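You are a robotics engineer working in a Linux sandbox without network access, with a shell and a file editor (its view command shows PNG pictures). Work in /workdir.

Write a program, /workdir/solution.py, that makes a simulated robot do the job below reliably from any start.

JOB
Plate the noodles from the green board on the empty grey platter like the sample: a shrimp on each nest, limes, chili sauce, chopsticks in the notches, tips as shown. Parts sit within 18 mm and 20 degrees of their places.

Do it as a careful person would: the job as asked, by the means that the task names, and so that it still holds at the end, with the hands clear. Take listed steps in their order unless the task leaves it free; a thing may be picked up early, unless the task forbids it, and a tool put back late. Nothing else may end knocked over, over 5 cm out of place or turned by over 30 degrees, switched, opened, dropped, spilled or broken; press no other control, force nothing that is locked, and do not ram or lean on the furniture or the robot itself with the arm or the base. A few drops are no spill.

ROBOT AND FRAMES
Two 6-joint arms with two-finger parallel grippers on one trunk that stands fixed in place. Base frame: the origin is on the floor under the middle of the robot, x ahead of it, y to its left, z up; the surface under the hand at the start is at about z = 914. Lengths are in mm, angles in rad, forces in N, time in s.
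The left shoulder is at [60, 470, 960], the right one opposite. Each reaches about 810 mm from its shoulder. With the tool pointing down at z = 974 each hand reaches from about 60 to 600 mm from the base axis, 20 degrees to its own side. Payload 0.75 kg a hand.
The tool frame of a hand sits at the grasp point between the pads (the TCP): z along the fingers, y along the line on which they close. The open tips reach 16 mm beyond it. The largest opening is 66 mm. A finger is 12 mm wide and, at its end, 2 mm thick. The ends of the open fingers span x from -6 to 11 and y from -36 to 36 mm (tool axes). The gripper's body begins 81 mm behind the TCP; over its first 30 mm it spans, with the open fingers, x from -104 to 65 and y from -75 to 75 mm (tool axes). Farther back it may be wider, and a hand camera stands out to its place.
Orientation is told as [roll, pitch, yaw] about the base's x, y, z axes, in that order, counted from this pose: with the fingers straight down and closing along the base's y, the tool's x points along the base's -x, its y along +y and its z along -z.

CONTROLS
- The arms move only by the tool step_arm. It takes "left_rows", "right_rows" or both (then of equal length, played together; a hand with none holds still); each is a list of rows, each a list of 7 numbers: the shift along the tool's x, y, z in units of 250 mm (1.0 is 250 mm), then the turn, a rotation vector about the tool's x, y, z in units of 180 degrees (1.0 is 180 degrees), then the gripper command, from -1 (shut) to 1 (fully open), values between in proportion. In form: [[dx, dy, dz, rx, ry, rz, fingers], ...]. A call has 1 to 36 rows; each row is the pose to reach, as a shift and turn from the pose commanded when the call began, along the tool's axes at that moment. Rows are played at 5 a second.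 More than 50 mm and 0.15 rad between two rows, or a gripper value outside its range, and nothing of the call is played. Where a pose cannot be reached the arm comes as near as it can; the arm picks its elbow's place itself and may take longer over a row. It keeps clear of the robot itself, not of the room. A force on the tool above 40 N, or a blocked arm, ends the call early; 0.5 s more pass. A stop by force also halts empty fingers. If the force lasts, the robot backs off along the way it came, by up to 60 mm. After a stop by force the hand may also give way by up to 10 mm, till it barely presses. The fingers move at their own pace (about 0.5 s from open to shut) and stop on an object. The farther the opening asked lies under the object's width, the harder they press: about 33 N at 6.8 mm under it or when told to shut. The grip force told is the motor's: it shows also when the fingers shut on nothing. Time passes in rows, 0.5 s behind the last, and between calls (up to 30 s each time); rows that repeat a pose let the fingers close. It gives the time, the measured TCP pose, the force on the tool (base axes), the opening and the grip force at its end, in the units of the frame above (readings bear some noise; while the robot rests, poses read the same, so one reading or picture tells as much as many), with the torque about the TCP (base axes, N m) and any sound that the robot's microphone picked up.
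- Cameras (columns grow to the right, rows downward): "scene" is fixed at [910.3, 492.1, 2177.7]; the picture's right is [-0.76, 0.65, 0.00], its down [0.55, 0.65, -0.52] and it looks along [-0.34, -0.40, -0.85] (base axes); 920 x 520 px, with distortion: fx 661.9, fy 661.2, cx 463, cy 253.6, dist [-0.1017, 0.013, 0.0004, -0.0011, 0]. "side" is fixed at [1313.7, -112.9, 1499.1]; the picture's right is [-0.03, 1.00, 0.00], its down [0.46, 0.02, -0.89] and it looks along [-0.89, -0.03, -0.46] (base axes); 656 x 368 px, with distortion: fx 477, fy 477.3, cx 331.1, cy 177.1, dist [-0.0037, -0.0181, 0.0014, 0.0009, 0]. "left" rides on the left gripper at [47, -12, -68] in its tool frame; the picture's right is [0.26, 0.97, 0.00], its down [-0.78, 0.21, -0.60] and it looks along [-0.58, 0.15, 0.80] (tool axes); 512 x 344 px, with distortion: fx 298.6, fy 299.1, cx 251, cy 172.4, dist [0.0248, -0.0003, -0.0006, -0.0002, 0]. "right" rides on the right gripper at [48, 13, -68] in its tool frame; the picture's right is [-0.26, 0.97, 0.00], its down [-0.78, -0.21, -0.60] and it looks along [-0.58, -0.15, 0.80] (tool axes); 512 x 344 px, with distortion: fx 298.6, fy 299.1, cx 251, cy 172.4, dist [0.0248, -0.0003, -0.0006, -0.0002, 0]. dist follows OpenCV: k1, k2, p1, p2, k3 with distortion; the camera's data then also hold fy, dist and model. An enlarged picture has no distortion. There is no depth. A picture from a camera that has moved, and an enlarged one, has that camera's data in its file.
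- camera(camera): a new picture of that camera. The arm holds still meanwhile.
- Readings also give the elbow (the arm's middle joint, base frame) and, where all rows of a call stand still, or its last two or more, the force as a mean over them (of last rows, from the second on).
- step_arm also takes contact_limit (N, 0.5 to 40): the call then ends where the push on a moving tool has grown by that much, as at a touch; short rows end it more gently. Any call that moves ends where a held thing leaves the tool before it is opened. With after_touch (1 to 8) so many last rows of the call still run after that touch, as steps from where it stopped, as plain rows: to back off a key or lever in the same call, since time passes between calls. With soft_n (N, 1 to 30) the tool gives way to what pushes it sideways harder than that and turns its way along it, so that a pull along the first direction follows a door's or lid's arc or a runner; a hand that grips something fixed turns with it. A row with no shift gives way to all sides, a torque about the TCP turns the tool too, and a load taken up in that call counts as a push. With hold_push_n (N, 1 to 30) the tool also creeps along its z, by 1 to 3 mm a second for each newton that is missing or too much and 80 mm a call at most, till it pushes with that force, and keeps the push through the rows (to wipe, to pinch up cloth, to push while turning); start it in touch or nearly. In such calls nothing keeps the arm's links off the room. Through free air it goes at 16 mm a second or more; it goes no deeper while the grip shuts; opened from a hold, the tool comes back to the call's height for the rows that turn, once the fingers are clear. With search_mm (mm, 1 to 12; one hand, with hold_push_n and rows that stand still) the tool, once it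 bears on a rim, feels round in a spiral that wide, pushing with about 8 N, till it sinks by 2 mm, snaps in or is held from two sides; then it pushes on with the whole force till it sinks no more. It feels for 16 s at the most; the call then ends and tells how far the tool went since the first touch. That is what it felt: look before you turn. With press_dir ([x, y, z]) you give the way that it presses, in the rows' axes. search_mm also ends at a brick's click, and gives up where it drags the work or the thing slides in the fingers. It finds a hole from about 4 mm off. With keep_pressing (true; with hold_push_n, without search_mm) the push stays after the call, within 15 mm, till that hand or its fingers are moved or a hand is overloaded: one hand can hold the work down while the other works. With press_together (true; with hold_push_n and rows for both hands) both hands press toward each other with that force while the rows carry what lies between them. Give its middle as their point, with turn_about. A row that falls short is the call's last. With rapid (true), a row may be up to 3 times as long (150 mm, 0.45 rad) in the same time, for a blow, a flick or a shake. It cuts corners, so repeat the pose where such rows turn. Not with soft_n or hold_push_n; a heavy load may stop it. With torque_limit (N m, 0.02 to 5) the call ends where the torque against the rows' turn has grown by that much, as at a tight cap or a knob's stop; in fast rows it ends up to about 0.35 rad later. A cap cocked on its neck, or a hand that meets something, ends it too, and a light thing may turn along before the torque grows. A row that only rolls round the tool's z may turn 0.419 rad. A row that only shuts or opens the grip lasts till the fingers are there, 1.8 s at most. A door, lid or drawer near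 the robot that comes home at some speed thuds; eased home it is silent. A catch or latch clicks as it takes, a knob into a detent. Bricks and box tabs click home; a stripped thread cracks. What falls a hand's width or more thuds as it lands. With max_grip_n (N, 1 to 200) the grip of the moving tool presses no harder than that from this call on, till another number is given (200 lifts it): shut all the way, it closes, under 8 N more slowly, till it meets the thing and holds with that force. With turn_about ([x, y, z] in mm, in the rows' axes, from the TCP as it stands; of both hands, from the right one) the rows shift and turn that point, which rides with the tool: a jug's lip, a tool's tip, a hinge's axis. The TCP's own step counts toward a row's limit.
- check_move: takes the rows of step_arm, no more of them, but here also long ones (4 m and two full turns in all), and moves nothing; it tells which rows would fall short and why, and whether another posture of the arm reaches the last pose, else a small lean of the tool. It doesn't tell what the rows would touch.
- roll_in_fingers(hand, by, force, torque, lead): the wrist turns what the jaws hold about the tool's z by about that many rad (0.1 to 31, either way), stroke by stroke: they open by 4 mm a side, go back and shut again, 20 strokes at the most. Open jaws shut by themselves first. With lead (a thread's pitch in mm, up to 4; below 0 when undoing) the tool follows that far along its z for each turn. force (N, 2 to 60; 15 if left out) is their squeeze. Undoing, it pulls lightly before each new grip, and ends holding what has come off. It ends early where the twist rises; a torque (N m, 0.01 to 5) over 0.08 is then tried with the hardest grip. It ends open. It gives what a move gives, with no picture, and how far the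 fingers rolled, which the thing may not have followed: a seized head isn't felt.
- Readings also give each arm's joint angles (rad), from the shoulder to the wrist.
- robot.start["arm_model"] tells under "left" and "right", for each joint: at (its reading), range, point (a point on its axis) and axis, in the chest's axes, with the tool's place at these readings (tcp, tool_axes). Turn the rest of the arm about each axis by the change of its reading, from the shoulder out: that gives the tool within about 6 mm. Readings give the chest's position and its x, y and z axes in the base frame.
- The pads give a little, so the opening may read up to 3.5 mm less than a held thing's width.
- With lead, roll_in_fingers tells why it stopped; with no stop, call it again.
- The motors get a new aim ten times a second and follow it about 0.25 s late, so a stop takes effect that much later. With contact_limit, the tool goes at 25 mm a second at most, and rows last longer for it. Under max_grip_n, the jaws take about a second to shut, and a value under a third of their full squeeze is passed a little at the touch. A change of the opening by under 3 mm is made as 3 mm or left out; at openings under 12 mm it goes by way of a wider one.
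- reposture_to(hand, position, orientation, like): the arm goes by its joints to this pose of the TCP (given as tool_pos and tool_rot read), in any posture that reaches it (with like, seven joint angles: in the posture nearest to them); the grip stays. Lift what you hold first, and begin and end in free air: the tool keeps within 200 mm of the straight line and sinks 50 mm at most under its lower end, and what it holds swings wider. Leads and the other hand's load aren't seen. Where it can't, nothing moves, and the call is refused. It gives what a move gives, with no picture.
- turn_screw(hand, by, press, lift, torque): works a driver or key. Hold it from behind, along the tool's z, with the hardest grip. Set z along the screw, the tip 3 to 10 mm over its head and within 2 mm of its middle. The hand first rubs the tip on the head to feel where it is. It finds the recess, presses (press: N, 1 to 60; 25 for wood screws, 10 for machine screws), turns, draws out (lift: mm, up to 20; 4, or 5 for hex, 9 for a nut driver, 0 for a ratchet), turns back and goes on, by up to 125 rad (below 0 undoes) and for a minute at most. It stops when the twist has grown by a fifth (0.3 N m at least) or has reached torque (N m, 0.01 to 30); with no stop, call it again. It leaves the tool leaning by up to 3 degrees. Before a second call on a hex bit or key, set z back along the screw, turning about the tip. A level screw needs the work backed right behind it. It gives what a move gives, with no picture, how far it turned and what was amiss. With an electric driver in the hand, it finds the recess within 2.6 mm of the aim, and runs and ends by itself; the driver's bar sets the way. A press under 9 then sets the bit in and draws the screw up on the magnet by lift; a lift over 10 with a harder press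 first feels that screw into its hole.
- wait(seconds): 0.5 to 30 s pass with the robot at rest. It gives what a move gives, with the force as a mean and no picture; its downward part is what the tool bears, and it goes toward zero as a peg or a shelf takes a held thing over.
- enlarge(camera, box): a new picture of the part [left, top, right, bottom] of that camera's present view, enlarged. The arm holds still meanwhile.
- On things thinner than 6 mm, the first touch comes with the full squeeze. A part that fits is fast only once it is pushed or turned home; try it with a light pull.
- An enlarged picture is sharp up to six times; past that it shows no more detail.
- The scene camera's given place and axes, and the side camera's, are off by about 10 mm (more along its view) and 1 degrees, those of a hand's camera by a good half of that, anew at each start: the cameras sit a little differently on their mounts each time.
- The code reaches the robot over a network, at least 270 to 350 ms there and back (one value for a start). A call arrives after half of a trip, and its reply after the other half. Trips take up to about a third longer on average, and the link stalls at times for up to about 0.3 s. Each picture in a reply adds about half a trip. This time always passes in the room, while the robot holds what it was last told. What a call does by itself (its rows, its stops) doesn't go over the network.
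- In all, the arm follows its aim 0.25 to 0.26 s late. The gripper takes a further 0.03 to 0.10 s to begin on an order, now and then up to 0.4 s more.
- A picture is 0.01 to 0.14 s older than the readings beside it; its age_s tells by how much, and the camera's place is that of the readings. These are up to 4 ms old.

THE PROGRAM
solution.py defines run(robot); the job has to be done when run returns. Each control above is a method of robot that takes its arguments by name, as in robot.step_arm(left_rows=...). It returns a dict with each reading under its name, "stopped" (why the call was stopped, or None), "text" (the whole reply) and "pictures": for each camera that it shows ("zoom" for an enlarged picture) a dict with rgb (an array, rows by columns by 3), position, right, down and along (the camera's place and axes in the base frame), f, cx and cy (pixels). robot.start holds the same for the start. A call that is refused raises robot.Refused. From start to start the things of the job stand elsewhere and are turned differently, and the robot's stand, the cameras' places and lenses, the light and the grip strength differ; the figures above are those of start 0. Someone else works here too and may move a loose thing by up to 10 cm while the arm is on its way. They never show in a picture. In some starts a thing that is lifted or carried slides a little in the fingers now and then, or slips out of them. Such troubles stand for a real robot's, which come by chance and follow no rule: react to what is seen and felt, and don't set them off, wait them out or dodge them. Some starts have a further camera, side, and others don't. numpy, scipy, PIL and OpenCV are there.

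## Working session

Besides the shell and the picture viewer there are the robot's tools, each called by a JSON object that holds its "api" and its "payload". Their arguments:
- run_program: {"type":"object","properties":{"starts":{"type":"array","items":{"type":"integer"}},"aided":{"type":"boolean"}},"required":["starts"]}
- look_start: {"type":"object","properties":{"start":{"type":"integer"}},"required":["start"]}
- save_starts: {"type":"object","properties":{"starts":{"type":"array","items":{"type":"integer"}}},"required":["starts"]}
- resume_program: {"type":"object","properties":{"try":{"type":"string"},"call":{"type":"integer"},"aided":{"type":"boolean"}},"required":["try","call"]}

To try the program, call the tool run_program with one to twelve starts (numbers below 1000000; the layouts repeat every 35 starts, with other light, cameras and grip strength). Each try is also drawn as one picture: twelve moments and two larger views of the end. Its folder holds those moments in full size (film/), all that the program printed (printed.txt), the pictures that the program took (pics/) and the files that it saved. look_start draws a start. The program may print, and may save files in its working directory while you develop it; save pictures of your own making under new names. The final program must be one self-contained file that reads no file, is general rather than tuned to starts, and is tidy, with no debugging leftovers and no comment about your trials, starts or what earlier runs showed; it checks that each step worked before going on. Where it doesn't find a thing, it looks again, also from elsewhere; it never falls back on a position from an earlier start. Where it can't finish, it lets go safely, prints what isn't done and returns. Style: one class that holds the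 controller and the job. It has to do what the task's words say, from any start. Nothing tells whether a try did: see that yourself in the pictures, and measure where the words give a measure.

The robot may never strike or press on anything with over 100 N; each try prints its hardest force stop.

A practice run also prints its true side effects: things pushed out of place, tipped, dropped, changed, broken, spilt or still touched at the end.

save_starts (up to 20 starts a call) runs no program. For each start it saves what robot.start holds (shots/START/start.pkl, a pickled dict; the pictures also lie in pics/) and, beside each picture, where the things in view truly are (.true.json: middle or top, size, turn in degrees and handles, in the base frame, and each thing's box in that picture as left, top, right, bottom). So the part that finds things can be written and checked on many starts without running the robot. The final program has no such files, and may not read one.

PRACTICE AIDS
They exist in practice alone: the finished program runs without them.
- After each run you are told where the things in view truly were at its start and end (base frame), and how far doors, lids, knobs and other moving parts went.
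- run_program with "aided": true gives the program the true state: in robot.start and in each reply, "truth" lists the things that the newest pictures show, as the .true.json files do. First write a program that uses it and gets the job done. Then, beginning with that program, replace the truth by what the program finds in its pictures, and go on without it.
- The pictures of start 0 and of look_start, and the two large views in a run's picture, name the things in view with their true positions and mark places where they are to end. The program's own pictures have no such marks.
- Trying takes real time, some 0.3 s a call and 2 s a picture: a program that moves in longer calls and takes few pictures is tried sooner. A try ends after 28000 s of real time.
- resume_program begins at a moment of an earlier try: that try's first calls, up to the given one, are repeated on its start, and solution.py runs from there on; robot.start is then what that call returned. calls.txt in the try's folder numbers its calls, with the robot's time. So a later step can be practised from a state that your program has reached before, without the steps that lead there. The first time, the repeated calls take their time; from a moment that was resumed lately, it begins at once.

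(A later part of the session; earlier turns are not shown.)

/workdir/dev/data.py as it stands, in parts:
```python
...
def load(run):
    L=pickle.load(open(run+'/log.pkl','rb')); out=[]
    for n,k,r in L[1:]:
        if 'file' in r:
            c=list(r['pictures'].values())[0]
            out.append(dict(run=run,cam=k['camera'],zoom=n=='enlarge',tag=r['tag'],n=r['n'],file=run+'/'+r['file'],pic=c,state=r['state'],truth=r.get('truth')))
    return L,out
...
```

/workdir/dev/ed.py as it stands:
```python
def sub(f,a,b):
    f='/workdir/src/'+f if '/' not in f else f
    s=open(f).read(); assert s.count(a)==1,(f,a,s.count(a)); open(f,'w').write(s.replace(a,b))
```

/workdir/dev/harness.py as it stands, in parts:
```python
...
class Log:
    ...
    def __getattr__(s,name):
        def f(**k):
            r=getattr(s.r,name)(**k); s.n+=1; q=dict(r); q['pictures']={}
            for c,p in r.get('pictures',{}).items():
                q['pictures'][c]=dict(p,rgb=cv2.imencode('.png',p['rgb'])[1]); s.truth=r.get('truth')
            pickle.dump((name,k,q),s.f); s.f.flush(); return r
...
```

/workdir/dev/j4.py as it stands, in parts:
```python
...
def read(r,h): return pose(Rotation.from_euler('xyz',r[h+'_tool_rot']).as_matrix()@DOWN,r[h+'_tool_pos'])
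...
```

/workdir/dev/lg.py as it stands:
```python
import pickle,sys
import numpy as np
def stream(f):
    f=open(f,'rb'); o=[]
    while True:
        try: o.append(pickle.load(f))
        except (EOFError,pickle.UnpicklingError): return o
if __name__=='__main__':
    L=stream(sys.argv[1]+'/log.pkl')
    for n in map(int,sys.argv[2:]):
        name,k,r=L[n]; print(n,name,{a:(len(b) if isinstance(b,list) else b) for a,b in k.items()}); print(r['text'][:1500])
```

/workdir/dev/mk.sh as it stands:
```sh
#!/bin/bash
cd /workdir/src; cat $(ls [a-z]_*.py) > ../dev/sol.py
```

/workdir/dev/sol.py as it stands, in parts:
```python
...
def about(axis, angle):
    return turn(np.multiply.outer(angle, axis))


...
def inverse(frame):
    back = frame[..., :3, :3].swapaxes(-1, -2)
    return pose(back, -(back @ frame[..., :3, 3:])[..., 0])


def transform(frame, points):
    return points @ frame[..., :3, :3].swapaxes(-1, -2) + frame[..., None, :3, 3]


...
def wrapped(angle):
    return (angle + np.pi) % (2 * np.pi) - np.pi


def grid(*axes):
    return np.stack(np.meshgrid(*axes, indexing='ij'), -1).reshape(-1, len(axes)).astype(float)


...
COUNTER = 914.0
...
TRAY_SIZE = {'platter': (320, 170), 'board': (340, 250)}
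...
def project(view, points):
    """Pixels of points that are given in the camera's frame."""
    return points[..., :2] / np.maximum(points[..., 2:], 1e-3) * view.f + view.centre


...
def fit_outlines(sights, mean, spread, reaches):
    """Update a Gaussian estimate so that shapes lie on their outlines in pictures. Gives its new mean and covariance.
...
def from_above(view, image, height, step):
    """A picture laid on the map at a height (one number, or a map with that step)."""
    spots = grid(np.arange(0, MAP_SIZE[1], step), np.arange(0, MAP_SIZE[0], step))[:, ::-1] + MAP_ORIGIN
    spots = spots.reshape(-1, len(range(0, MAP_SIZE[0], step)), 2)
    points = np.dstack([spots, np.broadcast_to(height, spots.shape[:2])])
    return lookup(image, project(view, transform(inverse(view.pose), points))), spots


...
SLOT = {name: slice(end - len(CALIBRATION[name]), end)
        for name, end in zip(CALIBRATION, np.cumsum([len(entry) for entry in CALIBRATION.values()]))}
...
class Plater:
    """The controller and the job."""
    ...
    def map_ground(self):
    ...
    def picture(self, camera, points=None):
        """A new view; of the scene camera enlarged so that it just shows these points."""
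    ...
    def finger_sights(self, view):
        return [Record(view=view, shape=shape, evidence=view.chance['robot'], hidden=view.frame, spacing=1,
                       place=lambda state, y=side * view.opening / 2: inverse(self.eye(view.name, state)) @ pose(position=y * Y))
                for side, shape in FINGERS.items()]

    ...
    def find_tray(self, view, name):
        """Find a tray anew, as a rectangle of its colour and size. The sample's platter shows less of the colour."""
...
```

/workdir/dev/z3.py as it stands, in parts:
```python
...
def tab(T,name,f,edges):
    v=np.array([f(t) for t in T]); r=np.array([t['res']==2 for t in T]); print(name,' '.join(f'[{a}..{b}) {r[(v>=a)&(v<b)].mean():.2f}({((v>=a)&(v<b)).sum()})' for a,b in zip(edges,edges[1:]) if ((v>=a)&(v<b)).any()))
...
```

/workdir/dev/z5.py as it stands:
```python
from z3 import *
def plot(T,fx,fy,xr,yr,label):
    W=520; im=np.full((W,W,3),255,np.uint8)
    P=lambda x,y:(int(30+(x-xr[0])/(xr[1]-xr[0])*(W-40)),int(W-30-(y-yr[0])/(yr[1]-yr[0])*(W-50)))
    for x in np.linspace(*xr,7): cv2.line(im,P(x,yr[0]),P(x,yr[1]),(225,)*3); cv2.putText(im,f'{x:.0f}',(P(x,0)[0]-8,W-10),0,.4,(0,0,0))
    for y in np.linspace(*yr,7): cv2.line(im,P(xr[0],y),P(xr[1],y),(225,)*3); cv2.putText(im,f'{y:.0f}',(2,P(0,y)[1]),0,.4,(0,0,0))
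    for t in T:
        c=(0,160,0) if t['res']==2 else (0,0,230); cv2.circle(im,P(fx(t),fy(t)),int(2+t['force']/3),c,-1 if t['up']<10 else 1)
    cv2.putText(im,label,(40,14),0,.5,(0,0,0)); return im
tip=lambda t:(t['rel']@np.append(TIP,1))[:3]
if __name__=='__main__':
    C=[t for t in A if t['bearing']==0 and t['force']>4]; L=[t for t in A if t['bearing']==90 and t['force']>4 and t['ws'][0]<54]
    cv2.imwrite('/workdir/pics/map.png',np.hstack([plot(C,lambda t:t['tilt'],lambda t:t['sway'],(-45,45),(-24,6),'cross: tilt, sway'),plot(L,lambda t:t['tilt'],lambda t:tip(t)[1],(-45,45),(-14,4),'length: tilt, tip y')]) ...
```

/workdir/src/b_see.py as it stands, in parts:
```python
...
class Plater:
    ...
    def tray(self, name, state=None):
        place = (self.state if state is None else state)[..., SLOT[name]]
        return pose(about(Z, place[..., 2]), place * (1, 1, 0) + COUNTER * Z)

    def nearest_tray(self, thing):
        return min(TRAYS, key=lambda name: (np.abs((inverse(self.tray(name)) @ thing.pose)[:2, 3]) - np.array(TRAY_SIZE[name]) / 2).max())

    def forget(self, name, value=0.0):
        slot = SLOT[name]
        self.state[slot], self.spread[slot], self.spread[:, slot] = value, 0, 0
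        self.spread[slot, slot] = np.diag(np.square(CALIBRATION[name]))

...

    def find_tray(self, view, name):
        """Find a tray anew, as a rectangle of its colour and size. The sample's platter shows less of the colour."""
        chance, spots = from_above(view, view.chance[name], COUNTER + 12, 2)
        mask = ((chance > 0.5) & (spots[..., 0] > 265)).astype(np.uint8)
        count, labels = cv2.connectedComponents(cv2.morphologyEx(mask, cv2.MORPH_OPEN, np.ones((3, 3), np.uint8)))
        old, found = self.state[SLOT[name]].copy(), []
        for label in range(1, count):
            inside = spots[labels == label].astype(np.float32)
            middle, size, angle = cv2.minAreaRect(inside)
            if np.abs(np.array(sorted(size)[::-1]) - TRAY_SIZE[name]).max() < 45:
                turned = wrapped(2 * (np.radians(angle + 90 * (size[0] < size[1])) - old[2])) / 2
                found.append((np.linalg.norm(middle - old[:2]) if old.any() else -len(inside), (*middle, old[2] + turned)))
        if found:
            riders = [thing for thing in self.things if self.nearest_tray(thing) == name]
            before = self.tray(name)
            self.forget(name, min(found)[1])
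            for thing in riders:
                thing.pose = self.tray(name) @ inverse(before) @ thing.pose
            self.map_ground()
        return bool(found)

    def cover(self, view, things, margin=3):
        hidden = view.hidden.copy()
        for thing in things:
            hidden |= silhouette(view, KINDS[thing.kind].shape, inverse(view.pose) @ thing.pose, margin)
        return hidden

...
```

{"api": "run_program", "payload": {"starts": [12,82,152,11,8,9,46,43], "aided": true}}

```text
start 12: the program ran to its end; ended at 1715 s after 854 calls; force stops 0; side effects: none; picture: runs/022_start12/film.png
truly, at the start (base frame, mm): oblong platter middle [496.0, -69.0, 923.0], turned 21.0 degrees; noodle nest middle [532.0, 464.0, 935.0], turned 143.0 degrees; noodle nest middle [487.0, 295.0, 939.0], turned -85.0 degrees; noodle nest middle [553.0, 209.0, 936.0], turned -66.0 degrees; jumbo shrimp middle [431.0, 459.0, 924.0], turned 144.0 degrees; jumbo shrimp middle [408.0, 307.0, 931.0], turned -15.0 degrees; jumbo shrimp middle [407.0, 203.0, 931.0], turned -88.0 degrees; lime wedge middle [505.0, 128.0, 934.0], turned 143.0 degrees; lime wedge middle [421.0, 149.0, 934.0], turned 5.0 degrees; chili sauce dish middle [351.0, 142.0, 935.0], turned -85.0 degrees; red chopstick middle [353.0, 303.0, 942.0], turned -175.0 degrees; red chopstick middle [318.0, 300.0, 942.0], turned -175.0 degrees; garnish board middle [411.0, 272.0, 926.0], turned -85.0 degrees; sample dish middle [466.0, -397.0, 966.0], turned -91.0 degrees
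truly, at the end (base frame, mm): oblong platter middle [496.0, -69.0, 923.0], turned 21.0 degrees; noodle nest middle [533.0, 464.0, 935.0], turned 144.0 degrees; noodle nest middle [488.0, 294.0, 939.0], turned -85.0 degrees; noodle nest middle [555.0, 208.0, 936.0], turned -65.0 degrees; jumbo shrimp middle [431.0, 458.0, 924.0], turned 143.0 degrees; jumbo shrimp middle [409.0, 306.0, 931.0], turned -15.0 degrees; jumbo shrimp middle [408.0, 201.0, 931.0], turned -88.0 degrees; lime wedge middle [484.0, 664.0, 924.0], turned 74.0 degrees; lime wedge middle [451.0, 127.0, 934.0], turned 13.0 degrees; chili sauce dish middle [346.0, 137.0, 935.0], turned -86.0 degrees; red chopstick middle [354.0, 301.0, 942.0], turned -175.0 degrees; red chopstick middle [318.0, 298.0, 942.0], turned -175.0 degrees; garnish board middle [412.0, 270.0, 926.0], turned -85.0 degrees; sample dish middle [466.0, -397.0, 966.0], turned -91.0 degrees; burner cap middle [870.0, 198.0, 929.0], turned -90.0 degrees

start 82: the program ran to its end; ended at 1728 s after 883 calls; force stops 0; side effects: none; picture: runs/022_start82/film.png
truly, at the start (base frame, mm): oblong platter middle [496.0, -69.0, 923.0], turned 21.0 degrees; noodle nest middle [532.0, 464.0, 935.0], turned 143.0 degrees; noodle nest middle [487.0, 295.0, 939.0], turned -85.0 degrees; noodle nest middle [553.0, 208.0, 936.0], turned -66.0 degrees; jumbo shrimp middle [431.0, 458.0, 924.0], turned 144.0 degrees; jumbo shrimp middle [408.0, 307.0, 931.0], turned -15.0 degrees; jumbo shrimp middle [407.0, 203.0, 931.0], turned -88.0 degrees; lime wedge middle [505.0, 127.0, 934.0], turned 143.0 degrees; lime wedge middle [421.0, 149.0, 934.0], turned 5.0 degrees; chili sauce dish middle [351.0, 142.0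, 935.0], turned -85.0 degrees; red chopstick middle [353.0, 303.0, 942.0], turned -175.0 degrees; red chopstick middle [318.0, 300.0, 942.0], turned -175.0 degrees; garnish board middle [411.0, 272.0, 926.0], turned -85.0 degrees; sample dish middle [466.0, -397.0, 966.0], turned -91.0 degrees
truly, at the end (base frame, mm): oblong platter middle [496.0, -69.0, 923.0], turned 21.0 degrees; noodle nest middle [533.0, 464.0, 935.0], turned 143.0 degrees; noodle nest middle [486.0, 295.0, 939.0], turned -86.0 degrees; noodle nest middle [553.0, 208.0, 935.0], turned -65.0 degrees; jumbo shrimp middle [431.0, 459.0, 924.0], turned 144.0 degrees; jumbo shrimp middle [407.0, 308.0, 931.0], turned -16.0 degrees; jumbo shrimp middle [405.0, 204.0, 931.0], turned -89.0 degrees; lime wedge middle [559.0, 110.0, 930.0], turned -158.0 degrees; lime wedge middle [428.0, 725.0, 924.0], turned -86.0 degrees; chili sauce dish middle [349.0, 143.0, 935.0], turned -86.0 degrees; red chopstick middle [352.0, 305.0, 942.0], turned -176.0 degrees; red chopstick middle [316.0, 302.0, 942.0], turned -176.0 degrees; sample dish middle [466.0, -397.0, 966.0], turned -91.0 degrees

start 152: the program ran to its end; ended at 2051 s after 1207 calls; force stops 0; side effects: none; picture: runs/022_start152/film.png
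truly, at the start (base frame, mm): oblong platter middle [496.0, -69.0, 923.0], turned 21.0 degrees; noodle nest middle [532.0, 464.0, 935.0], turned 143.0 degrees; noodle nest middle [487.0, 295.0, 939.0], turned -85.0 degrees; noodle nest middle [553.0, 209.0, 936.0], turned -66.0 degrees; jumbo shrimp middle [431.0, 459.0, 924.0], turned 144.0 degrees; jumbo shrimp middle [408.0, 307.0, 931.0], turned -15.0 degrees; jumbo shrimp middle [407.0, 203.0, 931.0], turned -88.0 degrees; lime wedge middle [505.0, 128.0, 934.0], turned 143.0 degrees; lime wedge middle [421.0, 149.0, 934.0], turned 5.0 degrees; chili sauce dish middle [351.0, 142.0, 935.0], turned -85.0 degrees; red chopstick middle [353.0, 303.0, 942.0], turned -175.0 degrees; red chopstick middle [318.0, 300.0, 942.0], turned -175.0 degrees; garnish board middle [411.0, 272.0, 926.0], turned -85.0 degrees; sample dish middle [466.0, -397.0, 966.0], turned -91.0 degrees
truly, at the end (base frame, mm): oblong platter middle [496.0, -69.0, 923.0], turned 21.0 degrees; noodle nest middle [533.0, 464.0, 935.0], turned 142.0 degrees; noodle nest middle [487.0, 297.0, 939.0], turned -86.0 degrees; noodle nest middle [553.0, 209.0, 936.0], turned -67.0 degrees; jumbo shrimp middle [431.0, 459.0, 924.0], turned 145.0 degrees; jumbo shrimp middle [408.0, 309.0, 931.0], turned -16.0 degrees; jumbo shrimp middle [407.0, 205.0, 931.0], turned -89.0 degrees; lime wedge middle [609.0, 627.0, 924.0], turned 75.0 degrees; lime wedge middle [388.0, 95.0, 933.0], turned 82.0 degrees; chili sauce dish middle [350.0, 144.0, 935.0], turned -86.0 degrees; red chopstick middle [353.0, 305.0, 942.0], turned -176.0 degrees; red chopstick middle [317.0, 302.0, 942.0], turned -176.0 degrees; sample dish middle [466.0, -397.0, 966.0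], turned -91.0 degrees

start 11: the program ran to its end; ended at 1712 s after 883 calls; force stops 0; side effects: none; picture: runs/022_start11/film.png
truly, at the start (base frame, mm): oblong platter middle [454.0, -148.0, 923.0], turned 5.0 degrees; noodle nest middle [574.0, 316.0, 939.0], turned 38.0 degrees; noodle nest middle [555.0, 207.0, 939.0], turned 170.0 degrees; noodle nest middle [525.0, 130.0, 939.0], turned -92.0 degrees; jumbo shrimp middle [435.0, 167.0, 931.0], turned 2.0 degrees; jumbo shrimp middle [450.0, 238.0, 931.0], turned -22.0 degrees; jumbo shrimp middle [332.0, 72.0, 931.0], turned -76.0 degrees; lime wedge middle [389.0, 75.0, 934.0], turned 92.0 degrees; lime wedge middle [547.0, 13.0, 930.0], turned 112.0 degrees; chili sauce dish middle [458.0, 21.0, 932.0], turned -91.0 degrees; red chopstick middle [395.0, 239.0, 942.0], turned 178.0 degrees; red chopstick middle [359.0, 240.0, 942.0], turned 178.0 degrees; garnish board middle [449.0, 203.0, 926.0], turned -92.0 degrees; sample dish middle [441.0, -563.0, 966.0], turned -88.0 degrees
truly, at the end (base frame, mm): oblong platter middle [454.0, -148.0, 923.0], turned 5.0 degrees; noodle nest middle [574.0, 316.0, 939.0], turned 38.0 degrees; noodle nest middle [555.0, 207.0, 939.0], turned 170.0 degrees; noodle nest middle [525.0, 130.0, 939.0], turned -92.0 degrees; jumbo shrimp middle [443.0, 102.0, 931.0], turned -4.0 degrees; jumbo shrimp middle [450.0, 238.0, 931.0], turned -22.0 degrees; jumbo shrimp middle [332.0, 72.0, 931.0], turned -76.0 degrees; lime wedge middle [400.0, 112.0, 934.0], turned 93.0 degrees; lime wedge middle [511.0, 759.0, 924.0], turned -173.0 degrees; chili sauce dish middle [458.0, 20.0, 931.0], turned -91.0 degrees; red chopstick middle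 [392.0, 245.0, 942.0], turned 175.0 degrees; red chopstick middle [359.0, 240.0, 942.0], turned 178.0 degrees; sample dish middle [441.0, -563.0, 966.0], turned -88.0 degrees

start 8: the program ran to its end; ended at 1263 s after 724 calls; force stops 0; side effects: none; picture: runs/022_start8/film.png
truly, at the start (base frame, mm): oblong platter middle [486.0, -209.0, 923.0], turned 10.0 degrees; noodle nest middle [500.0, 329.0, 939.0], turned -82.0 degrees; noodle nest middle [556.0, 259.0, 939.0], turned 105.0 degrees; noodle nest middle [524.0, 154.0, 939.0], turned -82.0 degrees; jumbo shrimp middle [421.0, 352.0, 931.0], turned 99.0 degrees; jumbo shrimp middle [432.0, 249.0, 931.0], turned -12.0 degrees; jumbo shrimp middle [333.0, 79.0, 931.0], turned -80.0 degrees; lime wedge middle [559.0, 348.0, 929.0], turned -85.0 degrees; lime wedge middle [523.0, 75.0, 934.0], turned -153.0 degrees; chili sauce dish middle [407.0, 93.0, 935.0], turned 93.0 degrees; red chopstick middle [378.0, 241.0, 942.0], turned -172.0 degrees; red chopstick middle [342.0, 236.0, 942.0], turned -172.0 degrees
truly, at the end (base frame, mm): oblong platter middle [486.0, -209.0, 923.0], turned 10.0 degrees; noodle nest middle [500.0, 329.0, 939.0], turned -82.0 degrees; noodle nest middle [556.0, 259.0, 939.0], turned 105.0 degrees; noodle nest middle [524.0, 154.0, 939.0], turned -82.0 degrees; jumbo shrimp middle [421.0, 352.0, 931.0], turned 99.0 degrees; jumbo shrimp middle [433.0, 249.0, 931.0], turned -12.0 degrees; jumbo shrimp middle [333.0, 79.0, 931.0], turned -80.0 degrees; lime wedge middle [559.0, 348.0, 929.0], turned -85.0 degrees; lime wedge middle [375.0, 620.0, 924.0], turned 142.0 degrees; chili sauce dish middle [407.0, 93.0, 935.0], turned 93.0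 degrees; red chopstick middle [378.0, 241.0, 942.0], turned -172.0 degrees; red chopstick middle [342.0, 236.0, 942.0], turned -172.0 degrees; sample dish middle [468.0, -551.0, 966.0], turned -86.0 degrees

start 9: the program ran to its end; ended at 1631 s after 886 calls; force stops 0; side effects: none; picture: runs/022_start9/film.png
truly, at the start (base frame, mm): oblong platter middle [533.0, -147.0, 923.0], turned -32.0 degrees; noodle nest middle [594.0, 429.0, 935.0], turned 32.0 degrees; noodle nest middle [594.0, 267.0, 935.0], turned 82.0 degrees; noodle nest middle [584.0, 186.0, 938.0], turned -12.0 degrees; jumbo shrimp middle [453.0, 366.0, 931.0], turned -90.0 degrees; jumbo shrimp middle [558.0, 341.0, 931.0], turned 96.0 degrees; jumbo shrimp middle [467.0, 194.0, 931.0], turned -75.0 degrees; lime wedge middle [589.0, 118.0, 931.0], turned -156.0 degrees; lime wedge middle [451.0, 97.0, 934.0], turned -40.0 degrees; chili sauce dish middle [383.0, 131.0, 935.0], turned -90.0 degrees; red chopstick middle [398.0, 291.0, 942.0], turned -180.0 degrees; red chopstick middle [362.0, 291.0, 942.0], turned -180.0 degrees; garnish board middle [453.0, 256.0, 926.0], turned -90.0 degrees
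truly, at the end (base frame, mm): oblong platter middle [533.0, -147.0, 923.0], turned -32.0 degrees; noodle nest middle [595.0, 430.0, 935.0], turned 33.0 degrees; noodle nest middle [596.0, 267.0, 935.0], turned 82.0 degrees; noodle nest middle [593.0, 184.0, 936.0], turned -10.0 degrees; jumbo shrimp middle [454.0, 364.0, 931.0], turned -89.0 degrees; jumbo shrimp middle [559.0, 340.0, 931.0], turned 97.0 degrees; jumbo shrimp middle [469.0, 192.0, 931.0], turned -74.0 degrees; lime wedge middle [594.0, 117.0, 931.0], turned -152.0 degrees; lime wedge middle [519.0, 101.0, 934.0], turned 30.0 degrees; chili sauce dish middle [386.0, 129.0, 935.0], turned -90.0 degrees; red chopstick middle [399.0, 289.0, 942.0], turned -180.0 degrees; red chopstick middle [363.0, 288.0, 942.0], turned -180.0 degrees; sample dish middle [523.0, -522.0, 966.0], turned -101.0 degrees

start 46: the program ran to its end; ended at 2238 s after 1276 calls; force stops 0; side effects: none; picture: runs/022_start46/film.png
truly, at the start (base frame, mm): oblong platter middle [454.0, -148.0, 923.0], turned 5.0 degrees; noodle nest middle [574.0, 316.0, 939.0], turned 38.0 degrees; noodle nest middle [555.0, 207.0, 939.0], turned 170.0 degrees; noodle nest middle [525.0, 130.0, 939.0], turned -92.0 degrees; jumbo shrimp middle [435.0, 167.0, 931.0], turned 2.0 degrees; jumbo shrimp middle [450.0, 238.0, 931.0], turned -22.0 degrees; jumbo shrimp middle [332.0, 72.0, 931.0], turned -76.0 degrees; lime wedge middle [389.0, 75.0, 934.0], turned 92.0 degrees; lime wedge middle [547.0, 13.0, 930.0], turned 112.0 degrees; chili sauce dish middle [458.0, 21.0, 932.0], turned -91.0 degrees; red chopstick middle [395.0, 239.0, 942.0], turned 178.0 degrees; red chopstick middle [359.0, 240.0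, 942.0], turned 178.0 degrees; garnish board middle [449.0, 203.0, 926.0], turned -92.0 degrees
truly, at the end (base frame, mm): oblong platter middle [454.0, -148.0, 923.0], turned 5.0 degrees; noodle nest middle [574.0, 316.0, 939.0], turned 38.0 degrees; noodle nest middle [555.0, 207.0, 939.0], turned 170.0 degrees; noodle nest middle [525.0, 130.0, 939.0], turned -92.0 degrees; jumbo shrimp middle [435.0, 167.0, 931.0], turned 2.0 degrees; jumbo shrimp middle [450.0, 238.0, 931.0], turned -22.0 degrees; jumbo shrimp middle [332.0, 72.0, 931.0], turned -76.0 degrees; lime wedge middle [430.0, 617.0, 924.0], turned 136.0 degrees; lime wedge middle [547.0, 13.0, 930.0], turned 112.0 degrees; chili sauce dish middle [458.0, 21.0, 932.0], turned -91.0 degrees; red chopstick middle [395.0, 239.0, 942.0], turned 178.0 degrees; red chopstick middle [359.0, 240.0, 942.0], turned 178.0 degrees; sample dish middle [441.0, -563.0, 966.0], turned -88.0 degrees

start 43: the program ran to its end; ended at 1724 s after 870 calls; force stops 0; side effects: none; picture: runs/022_start43/film.png
truly, at the start (base frame, mm): oblong platter middle [486.0, -209.0, 923.0], turned 10.0 degrees; noodle nest middle [500.0, 329.0, 939.0], turned -82.0 degrees; noodle nest middle [556.0, 259.0, 939.0], turned 105.0 degrees; noodle nest middle [524.0, 155.0, 939.0], turned -82.0 degrees; jumbo shrimp middle [421.0, 352.0, 931.0], turned 99.0 degrees; jumbo shrimp middle [432.0, 249.0, 931.0], turned -12.0 degrees; jumbo shrimp middle [333.0, 79.0, 931.0], turned -80.0 degrees; lime wedge middle [559.0, 348.0, 929.0], turned -85.0 degrees; lime wedge middle [523.0, 75.0, 934.0], turned -153.0 degrees; chili sauce dish middle [407.0, 93.0, 935.0], turned 93.0 degrees; red chopstick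 middle [378.0, 241.0, 942.0], turned -172.0 degrees; red chopstick middle [342.0, 236.0, 942.0], turned -172.0 degrees; garnish board middle [437.0, 214.0, 926.0], turned -82.0 degrees
truly, at the end (base frame, mm): oblong platter middle [486.0, -209.0, 923.0], turned 10.0 degrees; noodle nest middle [490.0, 326.0, 939.0], turned -82.0 degrees; noodle nest middle [556.0, 259.0, 939.0], turned 105.0 degrees; noodle nest middle [524.0, 155.0, 939.0], turned -82.0 degrees; jumbo shrimp middle [421.0, 352.0, 931.0], turned 99.0 degrees; jumbo shrimp middle [432.0, 249.0, 931.0], turned -12.0 degrees; jumbo shrimp middle [333.0, 79.0, 931.0], turned -80.0 degrees; lime wedge middle [553.0, 606.0, 924.0], turned 93.0 degrees; lime wedge middle [529.0, 97.0, 934.0], turned -130.0 degrees; chili sauce dish middle [407.0, 93.0, 935.0], turned 93.0 degrees; red chopstick middle [378.0, 241.0, 942.0], turned -172.0 degrees; red chopstick middle [342.0, 236.0, 942.0], turned -172.0 degrees; sample dish middle [468.0, -551.0, 966.0], turned -86.0 degrees; vegetable mixing bowl middle [868.0, 400.0, 966.0], turned -90.0 degrees; garnish board middle [437.0, 214.0, 926.0], turned -82.0 degrees
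```

```bash
cd /workdir; cat > dev/z7.py <<'E'
from z5 import *
C=[t for t in A if t['bearing']==0]; L=[t for t in A if t['bearing']==90 and t['ws'][0]<54]
tab(C,'up',lambda t:t['up'],[-5,3.5,5,7,9,30]); tab(C,'sway',lambda t:t['sway'],[-13,-11,-9,-7,-4]); tab(C,'force',lambda t:t['force'],[0,10,14])
h=lambda t:t['rel'][2,3]-t['touch'][2,3]
tab(L,'hover',h,[-1,.5,1.5,2.5,3.5,4.5,8])
cv2.imwrite('/workdir/pics/map.png',np.hstack([plot(C,lambda t:t['tilt'],lambda t:tip(t)[0],(-48,48),(-12,18),'cross: tilt, tip x'),plot(L,lambda t:tip(t)[1]-np.interp(t['tilt'],(5,35),(0,-6)),h,(-6,6),(-1,8),'length: y offset, hover')]))
E
cd dev; python z7.py 022; free -m; cat /sys/fs/cgroup/memory.max 2>/dev/null
```

```text
11 55 cross 0.32 length 0.12 force ratio 0.88
12 47 cross 0.71 length 0.23 force ratio 0.92
152 55 cross 0.28 length 0.21 force ratio 0.94
43 57 cross 0.13 length 0.16 force ratio 0.85
46 21 cross 0.64 length 0.30 force ratio 0.86
8 15 cross 0.42 length 0.33 force ratio 0.77
82 56 cross 0.66 length 0.38 force ratio 0.90
9 18 cross 0.29 length 0.50 force ratio 0.95
up [-5..3.5) 1.00(1) [3.5..5) 0.43(63) [5..7) 0.45(62) [7..9) 0.42(67) [9..30) 0.24(25)
sway [-13..-11) 0.51(35) [-11..-9) 0.33(57) [-9..-7) 0.51(57) [-7..-4) 0.35(69)
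force [0..10) 0.37(110) [10..14) 0.45(108)
hover [-1..0.5) 0.61(31) [0.5..1.5) 0.42(12) [1.5..2.5) 0.06(16) [2.5..3.5) 0.08(12) [3.5..4.5) 0.00(10) [4.5..8) 0.00(25)
               total        used        free      shared  buff/cache   available
Mem:            3984         405        3152          13         683        3579
Swap:              0           0           0
```

View /workdir/pics/map.png

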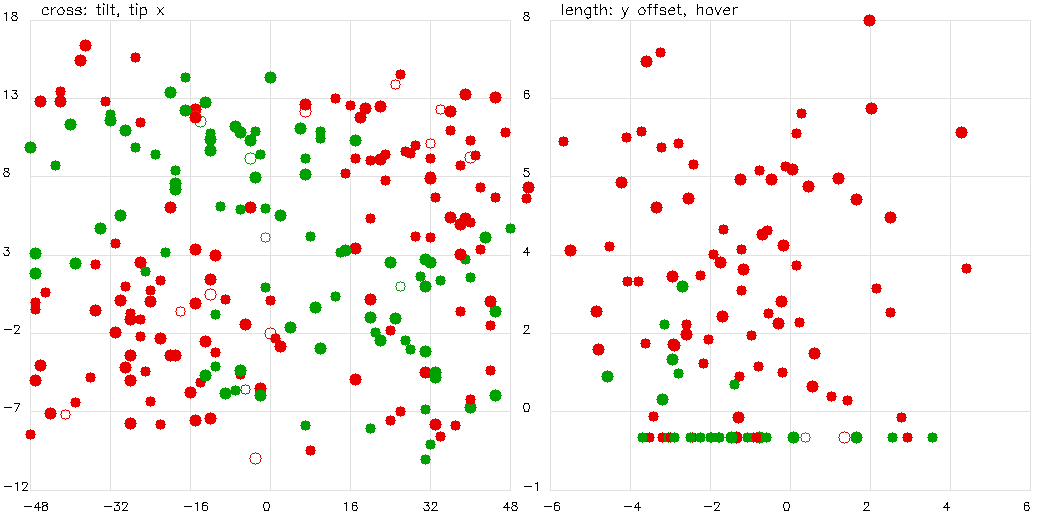

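```bash
cd /workdir
cat > dev/replay.py <<'E'
"""feeds logged replies to the program"""
from harness import *
import lg
class Replay:
    class Refused(Exception): pass
    def __init__(s,folder):
        s.L=lg.stream(f'/workdir/runs/{folder}/log.pkl'); s.start=s.L[0][2]; s.n=0; s.truth=s.start.get('truth'); s.t0=time.time()
    def get(s,n):
        r=dict(s.L[n][2]); r['pictures']={c:dict(p,rgb=cv2.imdecode(p['rgb'],1)) for c,p in r['pictures'].items()}
        if r['pictures']: s.truth=r.get('truth')
        return r
    def __getattr__(s,name):
        def f(**k):
            s.n+=1; assert s.L[s.n][0]==name,(s.n,name,s.L[s.n][0]); return s.get(s.n)
        return f
def restored(folder,n,cls=Plater):
    R=Replay(folder); D=pickle.load(open(f'/workdir/runs/{folder}/st{n:03d}.pkl','rb')); R.n=D.pop('n'); R.truth=D.pop('truth'); s=cls(R); s.__dict__.update(D); s.map_ground(); return s
def view_at(s,n):
    R=s.robot; k=n
    while R.L[k][0] in('camera','enlarge'): k-=1
    s.readings=R.L[k][2]; R.n=n-1; name,a,_=R.L[n]
    return s.picture(a['camera'],None if name=='camera' else np.array([[400,0,914.],[500,100,914]]))
E
cat dev/viz.py | cut -c1-220; cat > dev/z8.py <<'E'
from replay import *
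ims=[]
for f in ('020_start13','021_start44'):
    s=Plater(Replay(f)); print([x[0] for x in s.robot.L]); n=[i for i,x in enumerate(s.robot.L) if x[0]=='camera'][0]; v=view_at(s,n)
    v.hidden=v.frame; S=s.finger_sights(v); st,sp=fit_outlines(S,s.state,s.spread,(14,10,8,6,4,2,1,.7)); print(f,v.name,v.white,[x.share for x in S],st[SLOT[v.name,'eye']])
    im=s.robot.get(n)['pictures'][v.name]['rgb'][...,::-1].copy()
    for x in S:
        for p in project(v,transform(x.place(st),x.debug[0])): cv2.circle(im,tuple(p.astype(int)),1,(0,0,255),-1)
    ims.append(np.hstack([im,np.repeat((v.chance['robot']*255).astype(np.uint8)[...,None],3,2)]))
cv2.imwrite('/workdir/pics/a.png',np.vstack(ims))
E
cd dev; python z8.py
```

```text
from sol import *
def rgb(view):
    return np.clip(np.exp(np.dstack([2*view.colour[...,2]-view.colour[...,1],2*view.colour[...,2],2*view.colour[...,2]+view.colour[...,0]]))*[105,148,182],0,255).astype(np.uint8)
def draw(P,view,extra=(),trays=True):
    im=rgb(view)
    for sh,T in [(KINDS[t.kind].shape,t.pose) for t in P.things+[P.held]*bool(P.held)+list(extra)]+[(TRAYS[n],P.tray(n)) for n in TRAYS if trays]:
        pl=inverse(view.pose)@T; X,n=outline(view,sh,pl,view.hidden,3)
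        for u in project(view,transform(pl,X)): cv2.circle(im,tuple(np.round(u*8).astype(int)),5,(255,0,255),-1,cv2.LINE_AA,3)
    return im
['start', 'step_arm', 'camera', 'step_arm', 'camera', 'camera']
020_start13 left [0.2 0.4 4.8] [np.float64(1.0), np.float64(1.0)] [ 1.8  1.8 10.4  0.   0.  -0. ]
['start', 'step_arm', 'camera', 'step_arm', 'camera', 'camera']
021_start44 left [0.2 0.4 4.9] [np.float64(0.978494623655914), np.float64(1.0)] [ 3.2 -7.2  6.2 -0.   0.  -0. ]
```

View /workdir/pics/a.png

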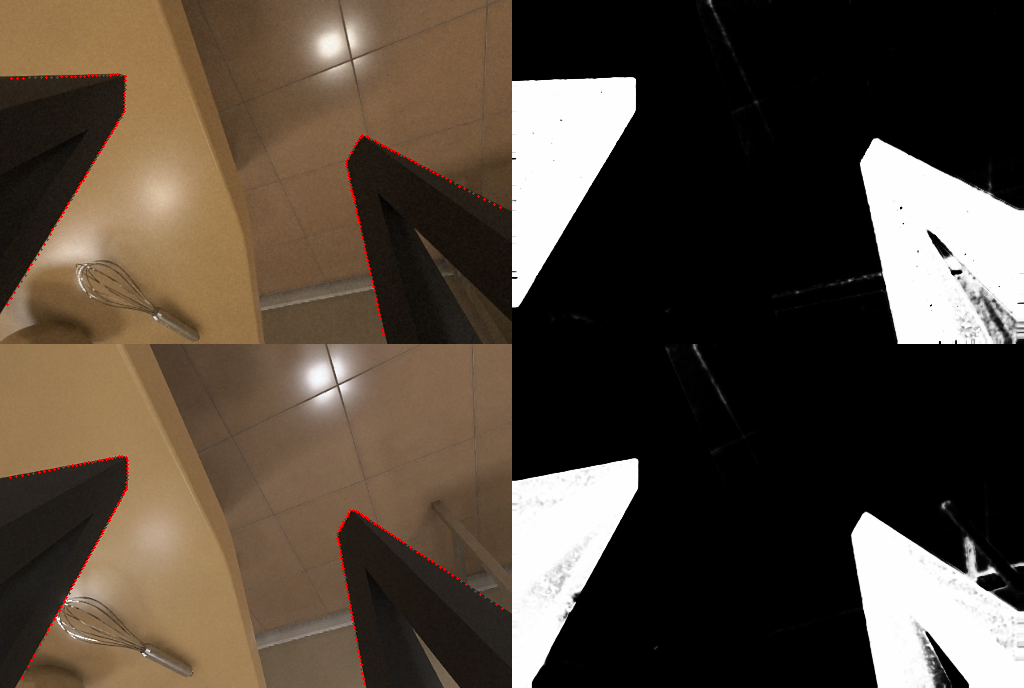

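```bash
cd /workdir; cat > dev/z8.py <<'E'
from replay import *
ims=[]
for f in ('020_start13','021_start44'):
    s=Plater(Replay(f)); v=view_at(s,5); print(f,v.name,v.white,[s.find_tray(v,n) for n in TRAYS])
    im=s.robot.get(5)['pictures'][v.name]['rgb'][...,::-1].copy()
    ims.append(np.hstack([im,(np.dstack([v.chance['platter'],v.chance['board'],v.chance['counter']])*255).astype(np.uint8)]))
cv2.imwrite('/workdir/pics/a.png',cv2.resize(np.vstack(ims),None,fx=.7,fy=.7,interpolation=cv2.INTER_AREA))
E
cd dev; python z8.py
```

```text
020_start13 scene [0.2 0.4 5. ] [True, False]
021_start44 scene [0.2 0.4 5.1] [False, True]
```

View /workdir/pics/a.png

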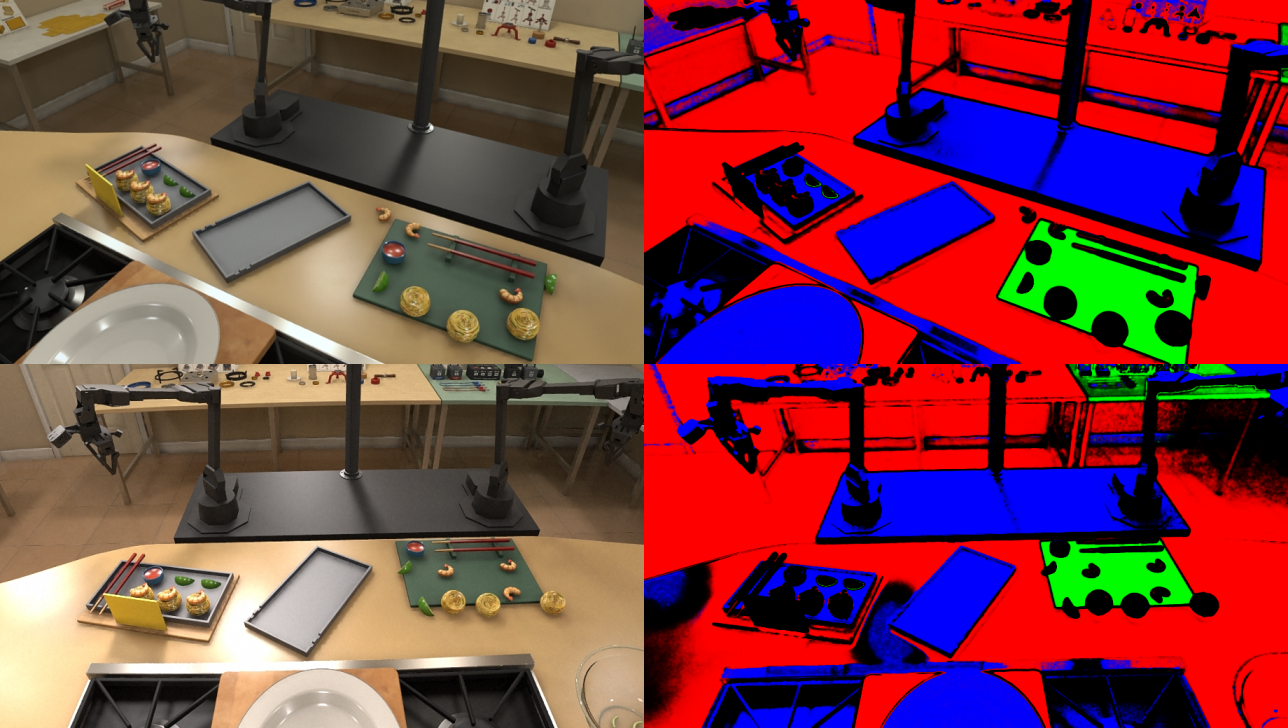

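```bash
cd /workdir/dev; python - <<'E'
from ed import sub
s=open('/workdir/src/b_see.py').read()
a=s.index("    def find_tray(self"); b=s.index("    def cover(self")
new='''    def find_tray(self, view, name):
        """Find a tray anew, as a rectangle of its colour and size. The sample's platter shows less of the colour."""
        chance, spots = from_above(view, view.chance[name] * ~view.hidden, COUNTER + 12, 4)
        chance[spots[..., 0] < 250] = 0
        old, offsets = self.state[SLOT[name]].copy(), grid(*[np.arange(-240, 241, 4)] * 2)[:, ::-1]
        near = np.linalg.norm(spots - old[:2], axis=-1) < 150 if old.any() else spots[..., 0] < 620
        found = []
        for angle in old[2] + np.radians(np.arange(-90, 90, 2)):
            out = (np.abs(offsets @ about(Z, angle)[:2, :2]) - np.array(TRAY_SIZE[name]) / 2).max(1).reshape(121, 121)
            inside, border, ring = out < 0, (out < 0) & (out > -20), (out > 4) & (out < 24)
            template = (inside / inside.sum() + border / border.sum()) / 2 - ring / ring.sum()
            score = cv2.filter2D(chance, -1, template, borderType=cv2.BORDER_CONSTANT)[near]
            found.append((score.max(), (*spots[near][score.argmax()], angle)))
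        score, place = max(found)
        self.score = score
        if score > 0.35:
            riders = [thing for thing in self.things if self.nearest_tray(thing) == name]
            before = self.tray(name)
            self.forget(name, place)
            for thing in riders:
                thing.pose = self.tray(name) @ inverse(before) @ thing.pose
            self.map_ground()
        return score > 0.35

'''
open('/workdir/src/b_see.py','w').write(s[:a]+new+s[b:])
E
bash mk.sh; cat > z9.py <<'E'
from replay import *
import glob,json,os
class R0:
    def __init__(s,st): s.start=st
    def camera(s,camera): return s.start
def test(name,st,truth,pic=None):
    s=Plater(R0(st))
    if pic: s.robot.start=dict(st,pictures=dict(st['pictures'],scene=pic))
    v=s.picture('scene'); o=[]
    for n,tn in(('platter','oblong platter'),('board','garnish board')):
        s.find_tray(v,n); t=[x for x in truth if x['name']==tn]
        if t: t=t[0]; p=s.state[SLOT[n]]; o.append((s.score,np.linalg.norm(p[:2]-t['centre'][:2]),abs(np.degrees(wrapped(2*(p[2]-np.radians(t['yaw'])))/2))))
    return o
for d in sorted(glob.glob('/workdir/runs/02[012]*')):
    R=Replay(d.split('/')[-1]); n=[i for i,x in enumerate(R.L) if x[0]=='camera' and x[1]['camera']=='scene'][0]; r=R.get(n)
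    print(d[14:].replace('_start','/'),' '.join('%.2f,%.0f,%.0f'%x for x in test(d,R.start,r['truth'],r['pictures']['scene'])),end=' | ')
E
time python z9.py; cd ..; awk -F'[][ ]' '$2>=39 && $2<=135' runs/020_start1/dbg.txt | grep -v "move . \(42\|8\|10\)" | cut -c1-200 | sed -n '1,3p;28,75p'
```

```text
020/0 0.98,9,1 | 020/1 0.83,9,1 | 020/10 0.91,19,2 | 020/11 0.97,24,1 | 020/12 0.96,23,1 | 020/13 0.81,53,1 | 020/2 0.94,25,1 | 020/3 0.94,18,1 | 020/5 0.95,8,1 | 020/6 0.88,17,0 | 020/8 0.95,10,0 | 020/9 0.94,25,0 | 021/11 0.97,24,1 | 021/117 0.90,11,1 | 021/12 0.96,23,1 | 021/152 0.95,6,1 | 021/187 0.97,9,1 | 021/43 0.94,16,0 | 021/44 0.85,3,0 | 021/46 0.97,18,1 | 021/47 0.98,36,1 | 021/8 0.95,10,0 | 021/82 0.95,1,1 | 021/9 0.94,25,0 | 022/11 0.97,24,1 | 022/12 0.96,23,1 | 022/152 0.94,6,1 | 022/43 0.94,16,0 | 022/46 0.97,18,1 | 022/8 0.95,10,0 | 022/82 0.95,1,1 | 022/9 0.94,25,0 | [39 114s] calibrated True vote 2.8 p9 b7 p10 b8 b8 p10 b8 p10 b6 b4 b7 b7 p10 b4 p9 b3 p8 b9 p9 b3 p8 p9 p7 p2 b3 gauge [-5.5  3.6] [-0.4 -0.1  0.2  2.8 -0.7  2.1] [-1.  -1.1  0.4  0.5 -0.4  0.2]
[40 114s]   see scene p9 b7  
[41 114s]   see scene p10 b9  
[64 173s]   see scene p10 b10 
[64 173s] PLACES --x-------- missing [] real 236s
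[64 173s] MOVE nest left relay cost 2.8 [536.  340.9 939. ] lean 0 -> [330.   0. 929.] err [-0.6  1.7  0. ] yaw 0 tilt 0/0
[64 173s]   grip w57.0 tilt 0 at [538.8 340.3 946. ]
[65 183s]    move l 36 to [538.8 340.3 994. ] err [ 0.6 -0.1  2.1] 0.6 up 1.6 w 64.0 0.0   
[66 183s]   see left b10  
[66 183s]   grip w57.0 tilt 0 at [539.9 340.  946. ]
[68 187s]    move l 6 to [539.9 340.  946. ] err [1.2 0.4 2.4] 0.3 up 1.5 w 64.0 0.1   
[69 188s]    move l 6 to [539.9 340.  946. ] err [1.1 0.4 0.9] 0.1 up 1.9 w 64.0 0.1   
[70 190s]    fingers 0 -> 53.4 4.3 
[71 192s]    move l 3 to [540.9 339.8 954.4] err [ 0.5 -0.2 -1.1] 0.2 up -3.1 w 53.4 3.7   
[72 193s]    fingers 0 -> 53.4 3.7 
[73 199s]    move l 24 to [332.   -3.4 949.4] err [-0.9  0.4 -0.3] 0.3 up 0.1 w 53.4 3.3   
[74 199s]   held nest shift(tool) [-0.7  0.7  2.6] turn [-0.3 -0.6  1.9] m0.80 e0.96 err [-0.5  0.7 -1.8] yaw 0 tilt 1/0
[74 199s]   see left p10 
[75 201s]    move l 6 to [331.3  -2.7 944. ] err [ 0.5 -0.  -0.4] 0.1 up -2.3 w 53.4 3.4   
[76 202s]    move l 3 to [331.3  -2.7 937. ] err [ 0.4 -1.1  1. ] 0.3 up 1.1 w 53.4 3.4   
[77 204s]    fingers 64.4 -> 64.4 0.0 
[79 206s]   see left p10  
[81 213s]   see scene p9 b9 
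[82 213s]   see scene p10 b10 
[82 213s] PLACES --x-------- missing [] real 279s
[82 213s] MOVE nest right final cost 0.1 [329.9  -1.5 929. ] lean 0 -> [ 503.1 -121.4  935. ] err [-0. -1.  0.] yaw 0 tilt 0/0
[82 213s]   grip w57.0 tilt 8 at [330.9  -0.3 936.3]
[83 225s]    move r 36 to [326.4  -5.3 983.8] err [-1.7  1.4  0.4] 0.1 up -0.6 w 65.9 0.0   
[84 225s]   see right p6 b8  
[84 225s]   grip w57.0 tilt 8 at [330.3   1.  936.3]
[86 230s]    move r 6 to [330.3   1.  936.3] err [ 0.2 -0.7  5. ] 0.8 up 11.3 w 65.9 0.0   
[87 231s]    move r 6 to [330.3   1.  936.3] err [ 0.2 -0.6  4.9] 0.8 up 12.2 w 65.5 0.0   
[88 232s]    move r 6 to [330.3   1.  936.3] err [ 0.2 -0.6  4.9] 0.8 up 10.6 w 65.5 0.1   
[89 233s]    fingers 66.0 -> 65.5 0.0 
[90 235s] PICK FAILED
[92 242s]   see scene p9 b9 
[93 242s]   see scene p10 b10 
[93 242s] PLACES --x-------- missing [] real 306s
[93 242s] MOVE nest right final cost 0.4 [329.2  -0.1 929. ] lean 0 -> [ 502.1 -120.3  935. ] err [ 0.1 -0.9  0. ] yaw 0 tilt 0/0
[93 242s]   grip w57.0 tilt 8 at [326.5   2.9 935.5]
[94 254s]    move r 36 to [322.1   7.9 983. ] err [-0.7  2.7 -2. ] 0.6 up 0.6 w 65.9 0.2   
[95 254s]   see right b8  
[95 254s]   grip w57.0 tilt 8 at [326.6   2.  939.5]
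[97 258s]    move r 6 to [326.6   2.  939.5] err [ 0.5 -1.3  2. ] 0.6 up 1.0 w 65.9 0.1   
[98 260s]    move r 6 to [326.6   2.  939.5] err [ 1.2 -0.8  1.9] 0.2 up 0.5 w 65.9 0.0   
[99 261s]    move r 6 to [326.6   2.  939.5] err [1.8 0.1 2. ] 0.4 up 6.1 w 65.5 0.1   
[100 266s]    fingers 0 -> 54.6 3.2 
[101 268s]    move r 3 to [328.9   2.3 950.5] err [ 0.2  0.9 -1.6] 0.3 up -1.5 w 54.6 2.2   
[102 269s]    fingers 0 -> 54.6 2.6 
[104 282s]    move r 24 to [ 500.6 -123.9  961.5] err [ 0.5 -0.5 -0.8] 0.4 up -0.0 w 54.6 2.7   
[105 282s]   held nest shift(tool) [-2.   0.2  4.6] turn [ 0.7 -2.8  4.6] m0.96 e1.00 err [-1.9 -4.1 -5.2] yaw 0 tilt 3/2
real	0m53.772s
user	0m49.701s
sys	0m4.380s
```

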